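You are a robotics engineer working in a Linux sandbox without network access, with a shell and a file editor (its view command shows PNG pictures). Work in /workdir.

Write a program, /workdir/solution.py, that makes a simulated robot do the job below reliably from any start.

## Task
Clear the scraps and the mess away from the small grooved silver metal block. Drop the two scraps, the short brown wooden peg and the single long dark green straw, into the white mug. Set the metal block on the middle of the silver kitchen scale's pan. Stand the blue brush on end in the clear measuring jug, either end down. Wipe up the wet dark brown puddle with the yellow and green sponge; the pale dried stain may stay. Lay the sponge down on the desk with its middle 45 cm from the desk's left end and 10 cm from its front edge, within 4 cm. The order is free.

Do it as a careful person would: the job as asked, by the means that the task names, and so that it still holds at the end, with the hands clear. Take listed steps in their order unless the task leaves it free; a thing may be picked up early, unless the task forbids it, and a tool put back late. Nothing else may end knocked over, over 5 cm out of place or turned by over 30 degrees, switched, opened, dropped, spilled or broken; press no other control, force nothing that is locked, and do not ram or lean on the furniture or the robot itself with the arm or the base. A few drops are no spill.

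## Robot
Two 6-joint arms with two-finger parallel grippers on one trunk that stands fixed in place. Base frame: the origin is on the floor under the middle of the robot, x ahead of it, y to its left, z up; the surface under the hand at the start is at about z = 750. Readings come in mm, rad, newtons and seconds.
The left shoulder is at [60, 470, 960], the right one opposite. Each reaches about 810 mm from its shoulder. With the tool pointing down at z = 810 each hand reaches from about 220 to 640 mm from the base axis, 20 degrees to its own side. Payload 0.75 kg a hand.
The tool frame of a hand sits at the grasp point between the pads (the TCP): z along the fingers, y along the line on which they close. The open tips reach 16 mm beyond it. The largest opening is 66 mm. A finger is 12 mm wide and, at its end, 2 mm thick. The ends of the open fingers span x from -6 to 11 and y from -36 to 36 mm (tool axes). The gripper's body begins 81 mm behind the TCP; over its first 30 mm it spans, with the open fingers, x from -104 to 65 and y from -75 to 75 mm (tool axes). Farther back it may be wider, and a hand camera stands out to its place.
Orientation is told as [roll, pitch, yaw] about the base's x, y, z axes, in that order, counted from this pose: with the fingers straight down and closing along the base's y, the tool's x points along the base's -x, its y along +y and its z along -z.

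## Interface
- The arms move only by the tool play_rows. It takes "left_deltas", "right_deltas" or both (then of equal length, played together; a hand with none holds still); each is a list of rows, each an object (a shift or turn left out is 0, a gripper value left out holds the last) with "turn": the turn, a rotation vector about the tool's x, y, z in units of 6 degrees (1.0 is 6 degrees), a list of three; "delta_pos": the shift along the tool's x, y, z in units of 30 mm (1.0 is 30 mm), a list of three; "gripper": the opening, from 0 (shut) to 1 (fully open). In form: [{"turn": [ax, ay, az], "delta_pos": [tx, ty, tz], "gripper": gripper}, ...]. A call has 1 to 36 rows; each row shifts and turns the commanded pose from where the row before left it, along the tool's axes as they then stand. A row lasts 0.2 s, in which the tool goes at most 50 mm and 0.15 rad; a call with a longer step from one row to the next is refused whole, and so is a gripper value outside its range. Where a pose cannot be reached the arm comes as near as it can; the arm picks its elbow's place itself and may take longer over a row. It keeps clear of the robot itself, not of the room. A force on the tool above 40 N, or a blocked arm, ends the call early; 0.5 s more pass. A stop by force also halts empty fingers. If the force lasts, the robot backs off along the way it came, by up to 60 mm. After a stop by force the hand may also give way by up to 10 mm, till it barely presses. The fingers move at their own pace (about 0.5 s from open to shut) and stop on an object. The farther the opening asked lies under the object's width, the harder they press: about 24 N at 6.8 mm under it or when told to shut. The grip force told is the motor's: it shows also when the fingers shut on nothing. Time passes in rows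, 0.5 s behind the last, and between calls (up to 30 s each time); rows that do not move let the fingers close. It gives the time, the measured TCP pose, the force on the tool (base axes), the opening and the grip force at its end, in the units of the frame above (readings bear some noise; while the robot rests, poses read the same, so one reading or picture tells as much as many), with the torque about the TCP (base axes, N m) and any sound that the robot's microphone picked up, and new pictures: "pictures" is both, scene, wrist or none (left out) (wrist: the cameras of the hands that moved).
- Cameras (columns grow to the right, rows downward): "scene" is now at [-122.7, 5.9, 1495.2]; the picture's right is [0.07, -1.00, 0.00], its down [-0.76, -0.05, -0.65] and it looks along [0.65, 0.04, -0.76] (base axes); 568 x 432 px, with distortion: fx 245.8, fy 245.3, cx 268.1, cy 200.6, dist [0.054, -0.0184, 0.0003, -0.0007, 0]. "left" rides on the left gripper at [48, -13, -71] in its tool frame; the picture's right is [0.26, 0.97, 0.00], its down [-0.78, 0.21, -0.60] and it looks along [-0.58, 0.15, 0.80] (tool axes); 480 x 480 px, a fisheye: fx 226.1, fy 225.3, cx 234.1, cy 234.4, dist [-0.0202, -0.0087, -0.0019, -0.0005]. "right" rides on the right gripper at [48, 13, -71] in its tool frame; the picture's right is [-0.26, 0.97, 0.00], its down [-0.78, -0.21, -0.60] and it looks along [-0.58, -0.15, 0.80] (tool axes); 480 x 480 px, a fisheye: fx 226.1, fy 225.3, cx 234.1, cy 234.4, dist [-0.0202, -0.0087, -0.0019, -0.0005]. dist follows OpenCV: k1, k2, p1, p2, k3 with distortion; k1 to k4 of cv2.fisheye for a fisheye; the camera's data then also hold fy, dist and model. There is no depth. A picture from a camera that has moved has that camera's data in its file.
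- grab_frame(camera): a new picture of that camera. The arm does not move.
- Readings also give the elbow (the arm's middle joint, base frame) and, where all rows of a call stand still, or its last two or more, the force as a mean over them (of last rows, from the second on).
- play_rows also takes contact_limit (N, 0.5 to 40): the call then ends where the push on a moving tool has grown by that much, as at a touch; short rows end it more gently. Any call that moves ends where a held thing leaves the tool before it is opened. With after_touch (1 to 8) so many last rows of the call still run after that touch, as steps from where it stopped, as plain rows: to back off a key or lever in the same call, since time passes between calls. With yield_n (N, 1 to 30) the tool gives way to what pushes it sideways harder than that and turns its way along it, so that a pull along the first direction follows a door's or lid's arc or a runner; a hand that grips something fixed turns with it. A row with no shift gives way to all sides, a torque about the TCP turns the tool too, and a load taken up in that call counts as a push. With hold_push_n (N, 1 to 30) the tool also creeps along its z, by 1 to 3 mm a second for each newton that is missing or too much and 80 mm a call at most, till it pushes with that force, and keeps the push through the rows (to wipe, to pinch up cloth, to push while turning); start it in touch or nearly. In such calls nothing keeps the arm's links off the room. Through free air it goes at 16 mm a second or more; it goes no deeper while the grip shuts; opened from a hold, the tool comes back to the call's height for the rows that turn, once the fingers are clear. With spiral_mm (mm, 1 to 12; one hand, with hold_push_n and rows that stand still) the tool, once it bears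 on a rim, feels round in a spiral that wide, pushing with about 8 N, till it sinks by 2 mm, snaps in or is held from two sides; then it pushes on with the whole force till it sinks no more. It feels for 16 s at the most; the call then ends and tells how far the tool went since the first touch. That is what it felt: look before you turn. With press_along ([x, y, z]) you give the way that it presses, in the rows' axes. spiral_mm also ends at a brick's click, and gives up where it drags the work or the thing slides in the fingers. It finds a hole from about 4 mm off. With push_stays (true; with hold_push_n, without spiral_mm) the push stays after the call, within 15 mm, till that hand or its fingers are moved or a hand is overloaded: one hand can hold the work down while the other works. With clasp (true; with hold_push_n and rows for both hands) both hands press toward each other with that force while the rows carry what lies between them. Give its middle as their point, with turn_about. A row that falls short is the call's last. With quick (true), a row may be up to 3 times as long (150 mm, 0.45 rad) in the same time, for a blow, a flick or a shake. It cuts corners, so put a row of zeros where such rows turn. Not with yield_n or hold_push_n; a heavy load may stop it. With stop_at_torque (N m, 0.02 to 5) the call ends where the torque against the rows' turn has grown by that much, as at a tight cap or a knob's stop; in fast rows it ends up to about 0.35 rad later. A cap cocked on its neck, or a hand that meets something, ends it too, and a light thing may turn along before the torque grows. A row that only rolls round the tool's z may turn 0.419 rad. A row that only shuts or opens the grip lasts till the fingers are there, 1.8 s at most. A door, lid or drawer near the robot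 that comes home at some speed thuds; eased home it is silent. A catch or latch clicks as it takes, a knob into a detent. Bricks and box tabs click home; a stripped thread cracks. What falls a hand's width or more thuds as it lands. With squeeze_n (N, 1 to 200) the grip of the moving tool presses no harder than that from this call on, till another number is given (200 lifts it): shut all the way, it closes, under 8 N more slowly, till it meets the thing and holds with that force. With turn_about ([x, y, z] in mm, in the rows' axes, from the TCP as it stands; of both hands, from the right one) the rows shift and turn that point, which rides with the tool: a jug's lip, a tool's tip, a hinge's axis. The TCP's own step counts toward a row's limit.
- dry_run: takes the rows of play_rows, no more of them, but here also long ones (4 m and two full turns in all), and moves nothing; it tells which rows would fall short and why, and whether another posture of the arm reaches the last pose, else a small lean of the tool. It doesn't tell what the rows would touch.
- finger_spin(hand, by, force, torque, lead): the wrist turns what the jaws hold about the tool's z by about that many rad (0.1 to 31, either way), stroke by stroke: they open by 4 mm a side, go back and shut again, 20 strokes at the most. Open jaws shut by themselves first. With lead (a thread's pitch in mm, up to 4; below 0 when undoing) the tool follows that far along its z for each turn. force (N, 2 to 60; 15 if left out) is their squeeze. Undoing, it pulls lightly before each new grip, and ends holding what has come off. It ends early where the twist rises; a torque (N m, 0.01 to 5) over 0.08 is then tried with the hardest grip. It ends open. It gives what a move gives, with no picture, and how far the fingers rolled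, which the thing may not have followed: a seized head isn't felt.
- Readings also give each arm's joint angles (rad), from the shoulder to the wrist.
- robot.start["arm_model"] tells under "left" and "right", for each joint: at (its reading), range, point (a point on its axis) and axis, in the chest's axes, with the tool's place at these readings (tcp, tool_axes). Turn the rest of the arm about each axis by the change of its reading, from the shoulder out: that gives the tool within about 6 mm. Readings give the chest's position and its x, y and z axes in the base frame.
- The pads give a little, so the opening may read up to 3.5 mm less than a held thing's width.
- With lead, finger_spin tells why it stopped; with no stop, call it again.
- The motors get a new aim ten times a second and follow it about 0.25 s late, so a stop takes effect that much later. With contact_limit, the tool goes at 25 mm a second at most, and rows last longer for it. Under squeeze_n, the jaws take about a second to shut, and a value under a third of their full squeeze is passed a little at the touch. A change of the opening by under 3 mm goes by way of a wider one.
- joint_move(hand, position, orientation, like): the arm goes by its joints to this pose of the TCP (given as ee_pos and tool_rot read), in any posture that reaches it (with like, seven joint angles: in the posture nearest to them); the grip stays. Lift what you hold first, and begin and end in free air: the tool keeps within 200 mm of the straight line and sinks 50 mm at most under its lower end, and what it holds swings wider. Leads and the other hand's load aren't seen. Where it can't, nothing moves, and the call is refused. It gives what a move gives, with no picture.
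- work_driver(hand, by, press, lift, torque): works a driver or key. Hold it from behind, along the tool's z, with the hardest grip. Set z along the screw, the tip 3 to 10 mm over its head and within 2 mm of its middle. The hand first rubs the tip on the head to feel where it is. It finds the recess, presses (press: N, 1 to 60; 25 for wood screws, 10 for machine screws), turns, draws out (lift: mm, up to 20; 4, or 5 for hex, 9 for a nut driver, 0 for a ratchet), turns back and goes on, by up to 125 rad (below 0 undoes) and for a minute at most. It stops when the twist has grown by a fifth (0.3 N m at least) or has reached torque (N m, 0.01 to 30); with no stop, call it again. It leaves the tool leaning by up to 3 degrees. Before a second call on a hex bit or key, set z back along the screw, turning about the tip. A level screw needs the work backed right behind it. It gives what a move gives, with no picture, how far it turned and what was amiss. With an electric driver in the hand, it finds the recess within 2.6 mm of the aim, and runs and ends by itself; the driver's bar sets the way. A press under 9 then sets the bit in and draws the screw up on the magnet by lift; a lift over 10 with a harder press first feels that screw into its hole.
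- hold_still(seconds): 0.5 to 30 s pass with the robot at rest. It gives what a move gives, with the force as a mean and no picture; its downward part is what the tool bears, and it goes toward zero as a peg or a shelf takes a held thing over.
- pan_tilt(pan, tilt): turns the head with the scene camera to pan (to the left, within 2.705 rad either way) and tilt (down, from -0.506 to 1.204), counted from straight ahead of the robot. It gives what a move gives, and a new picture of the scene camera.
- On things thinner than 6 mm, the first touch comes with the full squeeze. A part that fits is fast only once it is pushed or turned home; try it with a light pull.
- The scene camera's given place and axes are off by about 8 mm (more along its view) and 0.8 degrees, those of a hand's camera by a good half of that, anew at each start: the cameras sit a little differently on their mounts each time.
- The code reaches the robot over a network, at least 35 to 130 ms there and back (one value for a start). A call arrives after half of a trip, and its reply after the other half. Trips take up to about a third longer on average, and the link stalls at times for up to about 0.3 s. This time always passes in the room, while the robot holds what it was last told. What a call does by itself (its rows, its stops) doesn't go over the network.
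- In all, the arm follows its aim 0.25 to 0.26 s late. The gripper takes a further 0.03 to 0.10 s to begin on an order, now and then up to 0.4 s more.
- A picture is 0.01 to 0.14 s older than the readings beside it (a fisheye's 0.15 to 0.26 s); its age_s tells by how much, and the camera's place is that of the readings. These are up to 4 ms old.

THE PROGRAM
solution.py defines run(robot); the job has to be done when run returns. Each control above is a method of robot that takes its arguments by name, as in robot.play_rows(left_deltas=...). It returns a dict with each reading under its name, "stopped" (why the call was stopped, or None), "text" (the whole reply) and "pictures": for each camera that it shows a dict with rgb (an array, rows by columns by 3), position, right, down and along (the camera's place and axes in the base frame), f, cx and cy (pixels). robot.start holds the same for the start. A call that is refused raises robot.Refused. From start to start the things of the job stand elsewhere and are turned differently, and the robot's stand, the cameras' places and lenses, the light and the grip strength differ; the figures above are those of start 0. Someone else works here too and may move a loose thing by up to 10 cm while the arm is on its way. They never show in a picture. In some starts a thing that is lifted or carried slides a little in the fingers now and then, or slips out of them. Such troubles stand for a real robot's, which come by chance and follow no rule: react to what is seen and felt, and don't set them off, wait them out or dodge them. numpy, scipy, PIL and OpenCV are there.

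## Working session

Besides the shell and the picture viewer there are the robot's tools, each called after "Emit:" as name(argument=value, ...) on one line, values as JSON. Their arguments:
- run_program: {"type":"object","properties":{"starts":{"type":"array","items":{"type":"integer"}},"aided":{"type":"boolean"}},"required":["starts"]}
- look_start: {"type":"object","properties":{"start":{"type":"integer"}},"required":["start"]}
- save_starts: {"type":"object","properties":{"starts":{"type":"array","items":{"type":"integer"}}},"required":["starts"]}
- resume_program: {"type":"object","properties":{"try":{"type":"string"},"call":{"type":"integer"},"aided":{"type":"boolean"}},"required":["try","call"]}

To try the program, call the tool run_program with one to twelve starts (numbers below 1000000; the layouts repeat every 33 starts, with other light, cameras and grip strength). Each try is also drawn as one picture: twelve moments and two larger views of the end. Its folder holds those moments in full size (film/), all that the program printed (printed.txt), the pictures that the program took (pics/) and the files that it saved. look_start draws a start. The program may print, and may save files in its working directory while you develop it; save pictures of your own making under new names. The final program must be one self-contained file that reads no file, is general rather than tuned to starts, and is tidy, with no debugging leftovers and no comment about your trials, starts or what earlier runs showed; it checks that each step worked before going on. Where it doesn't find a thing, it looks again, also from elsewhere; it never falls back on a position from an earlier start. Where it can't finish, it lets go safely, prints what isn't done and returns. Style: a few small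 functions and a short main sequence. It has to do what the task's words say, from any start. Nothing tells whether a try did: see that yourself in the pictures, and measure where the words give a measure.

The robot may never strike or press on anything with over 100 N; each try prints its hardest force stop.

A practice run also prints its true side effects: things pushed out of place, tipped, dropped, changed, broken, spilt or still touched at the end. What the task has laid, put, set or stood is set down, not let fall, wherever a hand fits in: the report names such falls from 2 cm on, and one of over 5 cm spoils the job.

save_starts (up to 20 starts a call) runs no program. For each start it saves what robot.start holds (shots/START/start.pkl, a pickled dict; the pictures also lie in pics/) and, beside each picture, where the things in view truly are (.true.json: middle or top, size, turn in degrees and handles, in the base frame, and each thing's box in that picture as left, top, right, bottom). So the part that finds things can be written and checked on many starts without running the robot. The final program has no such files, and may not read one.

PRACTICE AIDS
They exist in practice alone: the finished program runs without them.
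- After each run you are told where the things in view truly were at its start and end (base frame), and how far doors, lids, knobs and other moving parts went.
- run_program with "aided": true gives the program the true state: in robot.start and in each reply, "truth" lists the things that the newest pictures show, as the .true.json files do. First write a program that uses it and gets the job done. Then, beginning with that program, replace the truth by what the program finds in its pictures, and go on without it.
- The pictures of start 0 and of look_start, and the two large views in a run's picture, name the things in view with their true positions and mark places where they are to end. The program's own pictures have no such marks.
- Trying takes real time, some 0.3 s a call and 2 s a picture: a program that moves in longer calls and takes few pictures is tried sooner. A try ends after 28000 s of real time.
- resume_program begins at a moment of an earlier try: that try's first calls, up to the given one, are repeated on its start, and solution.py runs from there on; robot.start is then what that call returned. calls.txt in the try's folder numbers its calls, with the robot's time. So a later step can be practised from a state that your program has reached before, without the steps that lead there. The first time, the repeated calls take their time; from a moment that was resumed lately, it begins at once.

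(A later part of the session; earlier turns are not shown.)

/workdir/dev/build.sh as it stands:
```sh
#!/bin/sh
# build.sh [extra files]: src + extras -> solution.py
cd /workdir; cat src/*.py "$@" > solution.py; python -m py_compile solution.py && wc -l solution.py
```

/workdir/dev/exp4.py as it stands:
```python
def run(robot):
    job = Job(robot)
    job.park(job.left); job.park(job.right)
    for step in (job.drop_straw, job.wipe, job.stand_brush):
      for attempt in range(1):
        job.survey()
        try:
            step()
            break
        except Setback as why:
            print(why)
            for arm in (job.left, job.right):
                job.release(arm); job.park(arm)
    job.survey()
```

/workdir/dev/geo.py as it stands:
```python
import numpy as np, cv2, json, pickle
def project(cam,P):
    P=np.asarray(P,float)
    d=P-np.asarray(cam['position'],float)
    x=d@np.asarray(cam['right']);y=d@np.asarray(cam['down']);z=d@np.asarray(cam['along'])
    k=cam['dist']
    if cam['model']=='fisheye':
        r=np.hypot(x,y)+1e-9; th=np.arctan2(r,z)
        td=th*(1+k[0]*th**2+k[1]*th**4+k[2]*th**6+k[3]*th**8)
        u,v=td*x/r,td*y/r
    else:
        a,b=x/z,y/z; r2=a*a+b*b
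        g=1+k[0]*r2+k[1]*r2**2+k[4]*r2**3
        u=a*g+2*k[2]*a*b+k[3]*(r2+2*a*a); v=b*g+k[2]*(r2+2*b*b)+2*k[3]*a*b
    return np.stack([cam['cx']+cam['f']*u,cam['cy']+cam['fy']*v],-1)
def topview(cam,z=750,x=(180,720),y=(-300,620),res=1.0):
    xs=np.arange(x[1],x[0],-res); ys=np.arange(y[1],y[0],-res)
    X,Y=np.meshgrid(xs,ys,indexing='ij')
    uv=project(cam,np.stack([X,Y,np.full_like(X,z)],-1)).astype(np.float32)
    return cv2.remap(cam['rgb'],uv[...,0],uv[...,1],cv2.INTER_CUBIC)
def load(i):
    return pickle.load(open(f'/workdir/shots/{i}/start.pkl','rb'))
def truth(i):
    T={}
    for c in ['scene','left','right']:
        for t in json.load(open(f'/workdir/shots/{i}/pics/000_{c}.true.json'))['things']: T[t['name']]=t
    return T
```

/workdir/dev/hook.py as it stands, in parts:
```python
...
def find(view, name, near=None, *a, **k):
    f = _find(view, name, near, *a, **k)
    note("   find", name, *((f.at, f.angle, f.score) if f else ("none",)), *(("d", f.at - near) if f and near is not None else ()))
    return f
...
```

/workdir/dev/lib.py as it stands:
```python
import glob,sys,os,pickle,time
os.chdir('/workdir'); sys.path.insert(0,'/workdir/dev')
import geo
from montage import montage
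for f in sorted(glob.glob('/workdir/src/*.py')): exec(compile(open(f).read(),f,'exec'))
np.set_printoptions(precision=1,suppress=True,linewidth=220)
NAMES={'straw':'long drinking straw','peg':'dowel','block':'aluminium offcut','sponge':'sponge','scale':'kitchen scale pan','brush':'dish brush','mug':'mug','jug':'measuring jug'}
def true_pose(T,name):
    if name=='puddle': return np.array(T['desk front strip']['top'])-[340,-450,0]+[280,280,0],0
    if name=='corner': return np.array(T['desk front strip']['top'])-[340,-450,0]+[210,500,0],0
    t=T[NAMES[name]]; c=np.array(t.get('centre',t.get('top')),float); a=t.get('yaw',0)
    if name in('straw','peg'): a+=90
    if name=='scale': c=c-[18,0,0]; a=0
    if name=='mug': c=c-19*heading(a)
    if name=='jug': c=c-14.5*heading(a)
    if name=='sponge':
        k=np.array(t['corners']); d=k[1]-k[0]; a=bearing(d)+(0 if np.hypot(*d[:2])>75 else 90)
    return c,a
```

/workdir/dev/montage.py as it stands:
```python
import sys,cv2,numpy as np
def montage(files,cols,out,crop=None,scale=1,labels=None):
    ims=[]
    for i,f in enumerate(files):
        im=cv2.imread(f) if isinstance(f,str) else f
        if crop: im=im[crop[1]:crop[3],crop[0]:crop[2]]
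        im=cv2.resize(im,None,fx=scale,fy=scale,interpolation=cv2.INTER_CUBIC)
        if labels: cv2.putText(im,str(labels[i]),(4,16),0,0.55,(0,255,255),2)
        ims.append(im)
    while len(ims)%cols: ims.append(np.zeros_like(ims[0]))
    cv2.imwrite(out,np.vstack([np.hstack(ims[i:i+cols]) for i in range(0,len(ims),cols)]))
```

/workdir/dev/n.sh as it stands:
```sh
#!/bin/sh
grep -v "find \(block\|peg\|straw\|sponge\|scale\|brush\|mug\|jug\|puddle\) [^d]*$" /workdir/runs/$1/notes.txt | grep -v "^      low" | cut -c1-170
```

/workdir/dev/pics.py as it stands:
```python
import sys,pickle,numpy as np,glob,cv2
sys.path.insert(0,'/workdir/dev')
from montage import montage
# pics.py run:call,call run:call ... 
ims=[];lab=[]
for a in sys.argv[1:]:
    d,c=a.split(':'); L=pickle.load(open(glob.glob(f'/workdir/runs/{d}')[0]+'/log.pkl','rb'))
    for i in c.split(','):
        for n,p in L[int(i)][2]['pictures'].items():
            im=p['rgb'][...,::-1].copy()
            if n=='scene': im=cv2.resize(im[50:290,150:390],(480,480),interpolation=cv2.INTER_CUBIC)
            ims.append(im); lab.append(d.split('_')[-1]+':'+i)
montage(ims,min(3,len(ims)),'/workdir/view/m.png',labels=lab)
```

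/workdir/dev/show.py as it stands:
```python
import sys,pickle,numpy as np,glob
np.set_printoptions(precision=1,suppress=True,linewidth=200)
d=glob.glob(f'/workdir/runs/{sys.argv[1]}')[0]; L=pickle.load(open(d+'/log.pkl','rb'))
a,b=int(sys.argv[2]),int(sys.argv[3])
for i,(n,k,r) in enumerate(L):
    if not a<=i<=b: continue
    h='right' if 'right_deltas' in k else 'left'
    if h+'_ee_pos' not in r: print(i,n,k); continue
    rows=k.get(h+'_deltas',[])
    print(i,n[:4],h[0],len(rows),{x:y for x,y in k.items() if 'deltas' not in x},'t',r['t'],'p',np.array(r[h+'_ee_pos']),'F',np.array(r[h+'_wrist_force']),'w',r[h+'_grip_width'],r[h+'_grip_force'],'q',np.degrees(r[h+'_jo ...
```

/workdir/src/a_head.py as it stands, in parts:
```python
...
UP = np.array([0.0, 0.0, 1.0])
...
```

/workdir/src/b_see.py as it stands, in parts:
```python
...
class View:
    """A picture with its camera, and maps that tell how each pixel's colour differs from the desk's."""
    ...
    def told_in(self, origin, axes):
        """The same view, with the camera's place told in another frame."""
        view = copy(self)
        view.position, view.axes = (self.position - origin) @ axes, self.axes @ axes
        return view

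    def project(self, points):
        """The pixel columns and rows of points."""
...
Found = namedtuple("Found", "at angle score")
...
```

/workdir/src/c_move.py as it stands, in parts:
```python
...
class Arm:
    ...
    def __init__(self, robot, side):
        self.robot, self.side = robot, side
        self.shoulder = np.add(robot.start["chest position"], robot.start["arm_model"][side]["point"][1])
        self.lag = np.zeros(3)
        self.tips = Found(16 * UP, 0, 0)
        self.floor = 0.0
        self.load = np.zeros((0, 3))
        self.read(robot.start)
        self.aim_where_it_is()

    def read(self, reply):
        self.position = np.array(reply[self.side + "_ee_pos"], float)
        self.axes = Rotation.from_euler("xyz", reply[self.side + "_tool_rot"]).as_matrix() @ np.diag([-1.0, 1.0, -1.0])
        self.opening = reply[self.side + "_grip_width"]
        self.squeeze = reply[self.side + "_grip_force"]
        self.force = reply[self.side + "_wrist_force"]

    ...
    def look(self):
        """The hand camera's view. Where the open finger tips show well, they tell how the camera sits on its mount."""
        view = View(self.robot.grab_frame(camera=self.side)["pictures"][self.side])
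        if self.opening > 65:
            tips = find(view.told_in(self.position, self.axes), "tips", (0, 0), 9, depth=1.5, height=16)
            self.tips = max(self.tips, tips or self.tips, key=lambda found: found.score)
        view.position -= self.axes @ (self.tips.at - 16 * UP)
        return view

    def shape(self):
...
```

Emit:
run_program(starts=[20], aided=true)

```text
start 20: the program crashed; ended at 20 s after 7 calls; force stops 0; side effects: sponge was laid on the spill, not wiped over it; picture: runs/011_start20/film.png
truly, at the start (base frame, mm): dowel middle [364.0, 25.0, 754.0], turned -90.0 degrees; mug middle [490.0, 361.0, 797.0], turned 92.0 degrees; long drinking straw middle [319.0, 218.0, 753.0], turned 20.0 degrees; aluminium offcut middle [351.0, 99.0, 760.0], turned 138.0 degrees; kitchen scale pan top [398.0, -110.0, 768.0], turned -90.0 degrees; dish brush middle [240.0, 60.0, 770.0], turned -90.0 degrees; measuring jug middle [527.0, 102.0, 822.0], turned 143.0 degrees; sponge middle [299.0, 404.0, 766.0]; desk front strip top [340.0, -450.0, 750.0], turned -90.0 degrees; kitchen scale tare button middle [294.0, -165.0, 769.0], slid to -0.0 (shut 0.0, open 2.0); kitchen scale middle [380.0, -110.0, 759.0], turned -90.0 degrees; dial middle [540.0, 250.0, 798.0], turned to 0.0 degrees (shut 0.0, open 355.0); kitchen timer middle [540.0, 250.0, 767.0], turned -90.0 degrees; short stirring straw middle [688.0, 262.0, 794.0], turned -90.0 degrees
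truly, at the end (base frame, mm): dowel middle [364.0, 25.0, 754.0], turned -90.0 degrees; mug middle [490.0, 361.0, 797.0], turned 92.0 degrees; long drinking straw middle [319.0, 218.0, 753.0], turned 20.0 degrees; aluminium offcut middle [351.0, 99.0, 760.0], turned 138.0 degrees; kitchen scale pan top [398.0, -110.0, 768.0], turned -90.0 degrees; dish brush middle [240.0, 60.0, 770.0], turned -90.0 degrees; measuring jug middle [527.0, 102.0, 822.0], turned 143.0 degrees; sponge middle [299.0, 404.0, 766.0]; desk front strip top [340.0, -450.0, 750.0], turned -90.0 degrees; dial middle [540.0, 250.0, 798.0], turned to 0.0 degrees (shut 0.0, open 355.0); kitchen timer middle [540.0, 250.0, 767.0], turned -90.0 degrees; kitchen scale middle [380.0, -110.0, 759.0], turned -90.0 degrees; short stirring straw middle [688.0, 238.0, 794.0], turned -90.0 degrees; short stirring straw middle [688.0, 262.0, 794.0], turned -90.0 degrees; kitchen scale tare button middle [294.0, -165.0, 769.0], slid to -0.0 (shut 0.0, open 2.0); straw pot middle [700.0, 250.0, 780.0], turned -90.0 degrees
truly, parts that move: kitchen scale tare button slides from 0 (shut) to 2 (open) mm: -0 at the start, -0 to -0 on the way, -0 at the end; dial turns from 0 (shut) to 355 (open) degrees: 0 at the start, 0 to 0 on the way, 0 at the end; control key slides from 0 (shut) to 3 (open) mm: -0 at the start, -0 to -0 on the way, -0 at the end; function key slides from 0 (shut) to 3 (open) mm: -0 at the start, -0 to -0 on the way, -0 at the end; alt key slides from 0 (shut) to 3 (open) mm: -0 at the start, -0 to -0 on the way, -0 at the end; shift key slides from 0 (shut) to 3 (open) mm: -0 at the start, -0 to -0 on the way, -0 at the end; letter z key slides from 0 (shut) to 3 (open) mm: -0 at the start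, -0 to -0 on the way, -0 at the end; letter x key slides from 0 (shut) to 3 (open) mm: -0 at the start, -0 to -0 on the way, -0 at the end
Traceback (most recent call last):
  File "solution.py", line 789, in run
    _run(spy)
    ~~~~^^^^^
  File "solution.py", line 749, in run
    step()
    ~~~~^^
  File "solution.py", line 678, in drop_straw
    self.pick(arm, "straw")
    ~~~~~~~~~^^^^^^^^^^^^^^
  File "solution.py", line 583, in pick
    thing = self.sight(arm, name, thing, 60)
  File "solution.py", line 572, in sight
    thing = find(arm.look(), model, expected.at, radius, depth, DESK + arm.floor + MODELS[model].height, angles)
                 ~~~~~~~~^^
  File "solution.py", line 476, in look
    tips = find(view.told_in(self.position, self.axes), "tips", (0, 0), 9, depth=1.5, height=16)
  File "solution.py", line 781, in find
    note("   find", name, *((f.at, f.angle, f.score) if f else ("none",)), *(("d", f.at - near) if f and near is not None else ()))
                                                                                   ~~~~~^~~~~~
ValueError: operands could not be broadcast together with shapes (3,) (2,)
```

```bash
cd /workdir/dev; sed -i 's/(("d", f.at - near) if f and near is not None else ())/(("d", f.at[:2] - near[:2]) if f and near is not None else ())/' hook.py; cat > chk9.py <<'E'
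from lib import *
np.set_printoptions(precision=2)
ims=[]
for d in ('009_start20',):
    L=pickle.load(open(f'runs/{d}/log.pkl','rb'))
    for k,(n,a,r) in enumerate(L):
        if n=='grab_frame' and a['camera']=='left':
            h=a['camera']; q=L[k-1][2]
            if q[h+'_grip_width']<65: continue
            v=View(r['pictures'][h]).told_in(np.array(q[h+'_ee_pos']),Rotation.from_euler('xyz',q[h+'_tool_rot']).as_matrix()@np.diag([-1.,1,-1]))
            f=find(v,'tips',(0,0),9,depth=1.5,height=16); print(k,v.position,v.axes[2]*100,f.at,np.array(v.project(f.at+np.array([[9,-33,0],[9,33,0]]))).T.ravel(),q[h+'_grip_width'],r['pictures'][h].get('age_s'))
            if k in (37,43,71,96,127,131): ims.append(cv2.resize(r['pictures'][h]['rgb'][150:240,130:340,::-1],None,fx=3,fy=3,interpolation=0))
montage(ims,2,'view/m.png')
E
python chk9.py
```

```text
37 [ 46.85 -11.81 -70.02] [-57.7   15.21  80.24] [-0.69 -0.12 17.5 ] [162.1  171.26 306.93 205.9 ] 66.0 0.231
39 [ 46.86 -12.12 -70.3 ] [-57.78  15.32  80.17] [-1.   -0.36 17.12] [161.87 171.85 306.64 206.28] 66.0 0.235
41 [ 46.71 -12.07 -70.5 ] [-57.63  15.22  80.29] [-1.11 -0.46 17.65] [162.16 171.5  306.1  205.76] 66.0 0.238
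43 [ 46.86 -11.86 -70.42] [-57.71  15.24  80.23] [-0.58 -0.13 17.2 ] [162.17 170.99 306.96 205.51] 66.0 0.241
45 [ 46.57 -12.11 -70.11] [-57.7   15.2   80.25] [-1.22 -0.5  17.35] [161.88 171.86 306.66 206.4 ] 66.0 0.241
71 [ 47.64 -14.26 -70.44] [-57.69  15.17  80.26] [ 0.14 -2.41 17.43] [162.75 171.04 307.14 205.61] 66.0 0.242
73 [ 47.99 -14.27 -70.42] [-57.69  15.31  80.24] [ 0.37 -2.29 17.57] [162.68 171.27 306.86 205.48] 66.0 0.252
96 [ 49.05 -13.86 -70.68] [-57.67  15.33  80.23] [ 1.68 -1.88 17.28] [162.74 170.73 307.08 205.2 ] 65.7 0.239
98 [ 49.38 -13.53 -70.59] [-57.77  15.17  80.2 ] [ 1.73 -1.8  17.5 ] [162.59 170.98 306.71 205.21] 65.7 0.234
100 [ 49.46 -13.64 -70.67] [-57.69  15.32  80.24] [ 1.9  -1.73 17.65] [162.82 170.77 306.6  205.1 ] 65.7 0.261
102 [ 49.26 -13.72 -70.89] [-57.64  15.33  80.27] [ 1.86 -1.78 17.28] [162.74 170.73 306.8  205.08] 65.7 0.263
127 [ 48.04 -14.18 -70.17] [-57.58  15.11  80.36] [ 0.59 -2.42 18.32] [162.98 170.82 306.67 205.03] 65.7 0.244
129 [ 48.29 -14.19 -70.43] [-57.68  15.36  80.23] [ 0.68 -2.18 17.72] [162.8  171.07 306.74 205.42] 65.7 0.249
131 [ 48.4  -14.05 -70.15] [-57.67  15.19  80.27] [ 0.66 -2.24 18.18] [162.76 171.31 306.51 205.46] 65.7 0.25
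```

```bash
cd /workdir; python - <<'E'
s=open('src/c_move.py').read()
a=s.index('        if self.opening > 65:'); b=s.index('        return view\n')
s=s[:a]+'''        in_tool = view.told_in(self.position, self.axes)
        tips = find(in_tool, "tips", (0, 0), 9, depth=1.5, height=16) if self.opening > 65 else None
        if tips and tips.score > self.mount_score:
            self.mount, self.mount_score = in_tool.position - tips.at + 16 * UP, tips.score
        if self.mount_score:
            view.position = self.position + self.axes @ self.mount
'''+s[b:]
s=s.replace("        self.tips = Found(16 * UP, 0, 0)\n","        self.mount, self.mount_score = None, 0\n")
open('src/c_move.py','w').write(s)
E
dev/build.sh dev/exp4.py dev/hook.py
```

```text
793 solution.py
```

Emit:
run_program(starts=[20], aided=true)

```text
start 20: the program ran to its end; ended at 162 s after 109 calls; force stops 0; side effects: sponge is still touched; picture: runs/012_start20/film.png
truly, at the start (base frame, mm): dowel middle [364.0, 25.0, 754.0], turned -90.0 degrees; mug middle [490.0, 361.0, 797.0], turned 92.0 degrees; long drinking straw middle [319.0, 218.0, 753.0], turned 20.0 degrees; aluminium offcut middle [351.0, 99.0, 760.0], turned 138.0 degrees; kitchen scale pan top [398.0, -110.0, 768.0], turned -90.0 degrees; dish brush middle [240.0, 60.0, 770.0], turned -90.0 degrees; measuring jug middle [527.0, 102.0, 822.0], turned 143.0 degrees; sponge middle [299.0, 404.0, 766.0]; desk front strip top [340.0, -450.0, 750.0], turned -90.0 degrees; kitchen scale tare button middle [294.0, -165.0, 769.0], slid to -0.0 (shut 0.0, open 2.0); kitchen scale middle [380.0, -110.0, 759.0], turned -90.0 degrees; dial middle [540.0, 250.0, 798.0], turned to 0.0 degrees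 (shut 0.0, open 355.0); kitchen timer middle [540.0, 250.0, 767.0], turned -90.0 degrees; short stirring straw middle [688.0, 262.0, 794.0], turned -90.0 degrees
truly, at the end (base frame, mm): dowel middle [361.0, 31.0, 755.0], turned -88.0 degrees; mug middle [490.0, 361.0, 797.0], turned 92.0 degrees; long drinking straw middle [486.0, 354.0, 811.0], turned 92.0 degrees; aluminium offcut middle [352.0, 113.0, 760.0], turned 125.0 degrees; kitchen scale pan top [398.0, -110.0, 768.0], turned -90.0 degrees; dish brush middle [240.0, 60.0, 770.0], turned -90.0 degrees; measuring jug middle [527.0, 102.0, 822.0], turned 143.0 degrees; sponge middle [253.0, 595.0, 1075.0]; desk front strip top [340.0, -450.0, 750.0], turned -90.0 degrees; control key middle [505.0, -368.0, 770.0], slid to -0.0 (shut 0.0, open 3.0); function key middle [514.0, -392.0, 770.0], slid to -0.0 (shut 0.0, open 3.0); alt key middle [522.0, -415.0, 770.0], slid to -0.0 (shut 0.0, open 3.0); shift key middle [525.0, -368.0, 771.0], slid to -0.0 (shut 0.0, open 3.0); kitchen scale tare button middle [294.0, -165.0, 769.0], slid to -0.0 (shut 0.0, open 2.0); letter z key middle [536.0, -397.0, 771.0], slid to -0.0 (shut 0.0, open 3.0); letter x key middle [542.0, -415.0, 771.0], slid to -0.0 (shut 0.0, open 3.0)
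truly, parts that move: kitchen scale tare button slides from 0 (shut) to 2 (open) mm: -0 at the start, -0 to -0 on the way, -0 at the end; dial turns from 0 (shut) to 355 (open) degrees: 0 at the start, 0 to 0 on the way, 0 at the end; control key slides from 0 (shut) to 3 (open) mm: -0 at the start, -0 to -0 on the way, -0 at the end; function key slides from 0 (shut) to 3 (open) mm: -0 at the start, -0 to -0 on the way, -0 at the end; alt key slides from 0 (shut) to 3 (open) mm: -0 at the start, -0 to -0 on the way, -0 at the end; shift key slides from 0 (shut) to 3 (open) mm: -0 at the start, -0 to -0 on the way, -0 at the end; letter z key slides from 0 (shut) to 3 (open) mm: -0 at the start, -0 to -0 on the way, -0 at the end; letter x key slides from 0 (shut) to 3 (open) mm: -0 at the start, -0 to -0 on the way, -0 at the end
#104 the left hand's camera does not show the brush
```

```bash
cd /workdir; dev/n.sh 012_start20 | tail -n +17; python dev/show.py 012_start20 54 100 | cut -c1-135; python dev/pics.py 012_start20:$(grep "picture \['left" runs/012_start20/notes.txt | tail -6 | sed 's/#\([0-9]*\).*/\1/' | paste -sd,)
```

```text
   find rim [493.  334.5 842.2] 0.0 0.72 d [ 3.2 -4.1]
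#36 picture ['scene'] t 60.1
#40 picture ['left'] t 
   find tips [ 1.  -2.5 18. ] 0.0 0.75 d [ 1.  -2.5]
   find sponge [301.5 400.  781.3] 127.0 0.72 d [ 5.6 -1.6]
#42 picture ['left'] t 
   find tips [ 0.9 -2.2 17.6] 0.0 0.73 d [ 0.9 -2.2]
   find sponge [299.2 400.6 781.3] 127.6 0.65 d [-2.2  0.6]
miss [ -4.2  -2.9 -31.2]
#44 picture ['left'] t 
   find tips [ 0.8 -2.2 18.3] 0.0 0.73 d [ 0.8 -2.2]
   find sponge [299.2 401.9 781.3] 127.6 0.72 d [0.  1.2]
miss [  0.8  -0.6 -32.1]
down sponge False [-1.   0.3 -0.1]
#56 picture ['left'] t 
   find tips none
held sponge 47.1 5.2
#60 picture ['left'] t 
touch False [ 0.9 28.8 -5. ]
#69 picture ['scene'] t 
wiped [ -2.1 -26.6  -7.2] [-6.3, 10.9, 9.8] 47.1
#73 picture ['left'] t 
touch False [  0.8 -30.1  -5.2]
wiped [ -1.7 -25.   -7.7] [-5.7, 9.5, 7.9] 47.1
#85 picture ['left'] t 
set True [ 0.4 -1.1 -3.6]
#98 picture ['scene'] t 137.0
#102 picture ['left'] t 
   find tips none
   find handle [247.8   2.6 774.3] 276.2 0.49 d [ 14.3 -58.6]
#104 picture ['left'] t 
   find tips none
   find handle none
PRINT #104 the left hand's camera does not show the brush
#109 picture ['scene'] t 161.9
54 play l 1 {} t 82.9 p [299.8 400.3 781.5] F [-5.3  3.3  5.7] w 65.4 0.0 q [ 17.   9. 143.  -1.  28. -36.] 
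55 play l 1 {} t 83.7 p [299.8 400.2 778.2] F [-7.3  1.6  5.2] w 65.4 0.0 q [ 17.  10. 143.  -1.  27. -36.] 
56 grab_frame {'camera': 'left'}
57 play l 3 {'squeeze_n': 200} t 85.2 p [300.4 399.9 778. ] F [-6.5 -0.1  8.2] w 47.1 5.2 q [ 16.  10. 143.  -0.  27. -36.] 
58 play l 11 {} t 87.9 p [282.6 278.3 878.4] F [-7.6  7.1 -1.1] w 46.8 4.1 q [ 41.  -1. 128.  -1.  52. -48.] 
59 play l 5 {} t 89.5 p [280.6 184.8 877.8] F [ 1.4 -0.5  5.5] w 46.8 4.4 q [ 53.  10. 114.  -1.  56. -37.] 
60 grab_frame {'camera': 'left'}
61 play l 7 {} t 91.6 p [283.3 303.1 803.8] F [ 2.  -1.9  5.3] w 46.8 5.4 q [ 37.   8. 136.  -1.  35. -52.] 
62 play l 2 {} t 92.5 p [282.7 304.2 790.4] F [ 1.5 -1.   5.8] w 46.8 4.5 q [ 37.  11. 137.  -1.  32. -52.] 
63 play l 1 {} t 93.3 p [283.  304.9 786.8] F [ 0.8 -2.8  5.7] w 46.8 4.8 q [ 37.  12. 137.  -1.  31. -52.] 
64 play l 1 {} t 94.1 p [282.8 305.1 784. ] F [ 2.4 -1.1  6.7] w 46.8 4.3 q [ 37.  12. 137.  -1.  31. -52.] 
65 play l 1 {} t 94.8 p [282.9 304.8 780.3] F [1.6 1.3 6.4] w 46.8 4.7 q [ 37.  13. 137.  -1.  30. -52.] 
66 play l 1 {} t 95.6 p [283.2 304.8 778. ] F [0.2 0.6 7.7] w 47.1 4.7 q [ 37.  13. 137.  -1.  29. -52.] 
67 play l 1 {} t 96.4 p [283.1 303.9 775.9] F [2.2 0.1 9.9] w 47.1 5.8 q [ 37.  14. 137.  -1.  29. -52.] 
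68 play l 1 {} t 97.1 p [283.4 303.3 773.7] F [ 2.3  0.2 12.2] w 47.1 5.9 q [ 37.  14. 137.  -1.  28. -52.] 
69 grab_frame {'camera': 'scene'}
70 play l 6 {} t 99.0 p [280.4 247.9 771.5] F [-6.3 10.9  9.8] w 47.1 6.1 q [ 46.  19. 129.  -1.  32. -43.] 
71 play l 4 {} t 100.3 p [277.  248.3 876.5] F [-0.4  1.  -9. ] w 47.1 5.1 q [ 46.   3. 124.  -1.  55. -43.] 
72 play l 4 {} t 101.7 p [282.6 185.2 878.4] F [ 2.2 -1.1  5.1] w 47.1 5.4 q [ 52.  10. 114.  -1.  56. -37.] 
73 grab_frame {'camera': 'left'}
74 play l 5 {} t 103.4 p [281.7 242.9 804.7] F [ 0.4 -2.6  5.6] w 47.1 4.7 q [ 46.  14. 128.  -1.  39. -43.] 
75 play l 2 {} t 104.4 p [282.6 244.8 789. ] F [ 0.4 -0.9  5.9] w 47.1 4.8 q [ 46.  16. 128.  -1.  36. -43.] 
76 play l 1 {} t 105.1 p [282.5 244.8 785.6] F [-0.6  0.1  5.6] w 47.1 4.9 q [ 46.  17. 128.  -1.  35. -43.] 
77 play l 1 {} t 105.9 p [283.  244.8 782.8] F [ 0.6 -1.3  5.1] w 47.1 4.6 q [ 46.  17. 128.  -1.  34. -43.] 
78 play l 1 {} t 106.7 p [282.8 244.8 779.8] F [-0.2 -0.5  5.8] w 47.1 5.1 q [ 46.  18. 128.  -1.  34. -43.] 
79 play l 1 {} t 107.4 p [283.3 244.4 777.5] F [ 1.2 -0.7  7.3] w 47.1 4.8 q [ 46.  18. 128.  -1.  33. -43.] 
80 play l 1 {} t 108.2 p [283.6 244.1 775.2] F [ 0.5 -0.9  9. ] w 47.1 5.1 q [ 46.  18. 128.  -1.  33. -43.] 
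81 play l 1 {} t 109.0 p [283.3 244.4 773.5] F [ 2.3 -1.5 10. ] w 47.1 5.7 q [ 46.  19. 129.  -1.  32. -43.] 
82 play l 24 {} t 114.3 p [280.8 249.5 771. ] F [-5.7  9.5  7.9] w 47.1 5.5 q [ 45.  19. 129.  -1.  32. -43.] 
83 play l 4 {} t 115.7 p [276.1 249.1 877.4] F [ 1.1  0.3 -7.7] w 47.1 5.8 q [ 46.   3. 124.  -1.  55. -43.] 
84 play l 4 {} t 117.1 p [281.8 188.3 878.7] F [ 1.6 -1.3  5.6] w 47.1 5.2 q [ 52.  10. 114.  -1.  56. -37.] 
85 grab_frame {'camera': 'left'}
86 play l 13 {} t 120.3 p [313.3  53.9 856.9] F [-8.2 13.9  0.6] w 47.1 4.9 q [59. 33. 81. -1. 67. 39.] 
87 play l 3 {} t 121.5 p [313.   48.7 802.4] F [ 1.3 -1.2  5.1] w 47.1 5.0 q [59. 39. 82. -1. 59. 39.] 
88 play l 2 {} t 122.5 p [312.4  47.6 789.7] F [ 0.5 -1.4  5.4] w 47.1 5.5 q [59. 40. 83. -1. 57. 39.] 
89 play l 1 {} t 123.2 p [312.7  47.7 786.4] F [ 1.5 -3.1  5.9] w 47.1 5.1 q [59. 40. 83. -1. 57. 39.] 
90 play l 1 {} t 124.0 p [312.1  48.7 783.6] F [ 1.2 -2.1  5.7] w 47.1 4.8 q [59. 41. 83. -1. 56. 39.] 
91 play l 1 {} t 124.8 p [312.1  48.7 780.8] F [-0.7 -1.   6.8] w 47.1 5.3 q [59. 41. 83. -1. 56. 39.] 
92 play l 1 {} t 125.5 p [312.1  48.4 778.8] F [ 0.5 -0.9  7.5] w 47.1 5.7 q [59. 41. 83. -1. 56. 39.] 
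93 play l 1 {} t 126.3 p [312.2  48.3 776.6] F [ 0.8 -1.8  7.5] w 47.1 5.2 q [59. 41. 83. -1. 55. 39.] 
94 play l 1 {} t 127.1 p [312.4  47.8 775.1] F [ 1.2 -4.4  7.5] w 47.1 5.2 q [59. 41. 83. -1. 54. 39.] 
95 play l 3 {'squeeze_n': 200} t 128.4 p [311.2  50.3 770.7] F [ 1.2 -2.4  5.4] w 66.0 0.0 q [59. 42. 84. -1. 54. 39.] 
96 play l 6 {} t 130.2 p [308.2  56.7 828.4] F [ 0.2  0.9 -8.1] w 66.0 0.1 q [59. 36. 82. -1. 65. 39.] 
97 play l 26 {} t 136.0 p [ 248.7  596.2 1078.3] F [-6.2 -3.8 -7.2] w 66.0 0.1 q [-34. -25. 111.   0.  94. -34.] 
98 pan_ l 0 {'pan': 0.3, 'tilt': 0.92} t 137.0 p [ 248.7  597.5 1078.5] F [-6.5 -6.4 -6.4] w 66.0 0.1 q [-34. -25. 111.   0.  94. -35.]
99 play l 3 {'squeeze_n': 200} t 144.3 p [ 249.3  598.3 1079.7] F [-3.8 -4.  -3.9] w 66.0 0.1 q [-34. -25. 111.   0.  94. -35.] 
100 play l 18 {} t 148.6 p [231.7 143.2 908.6] F [-4.7 10.4  0.1] w 66.0 0.0 q [ 61.   6. 112.   2.  58. 151.] 
```

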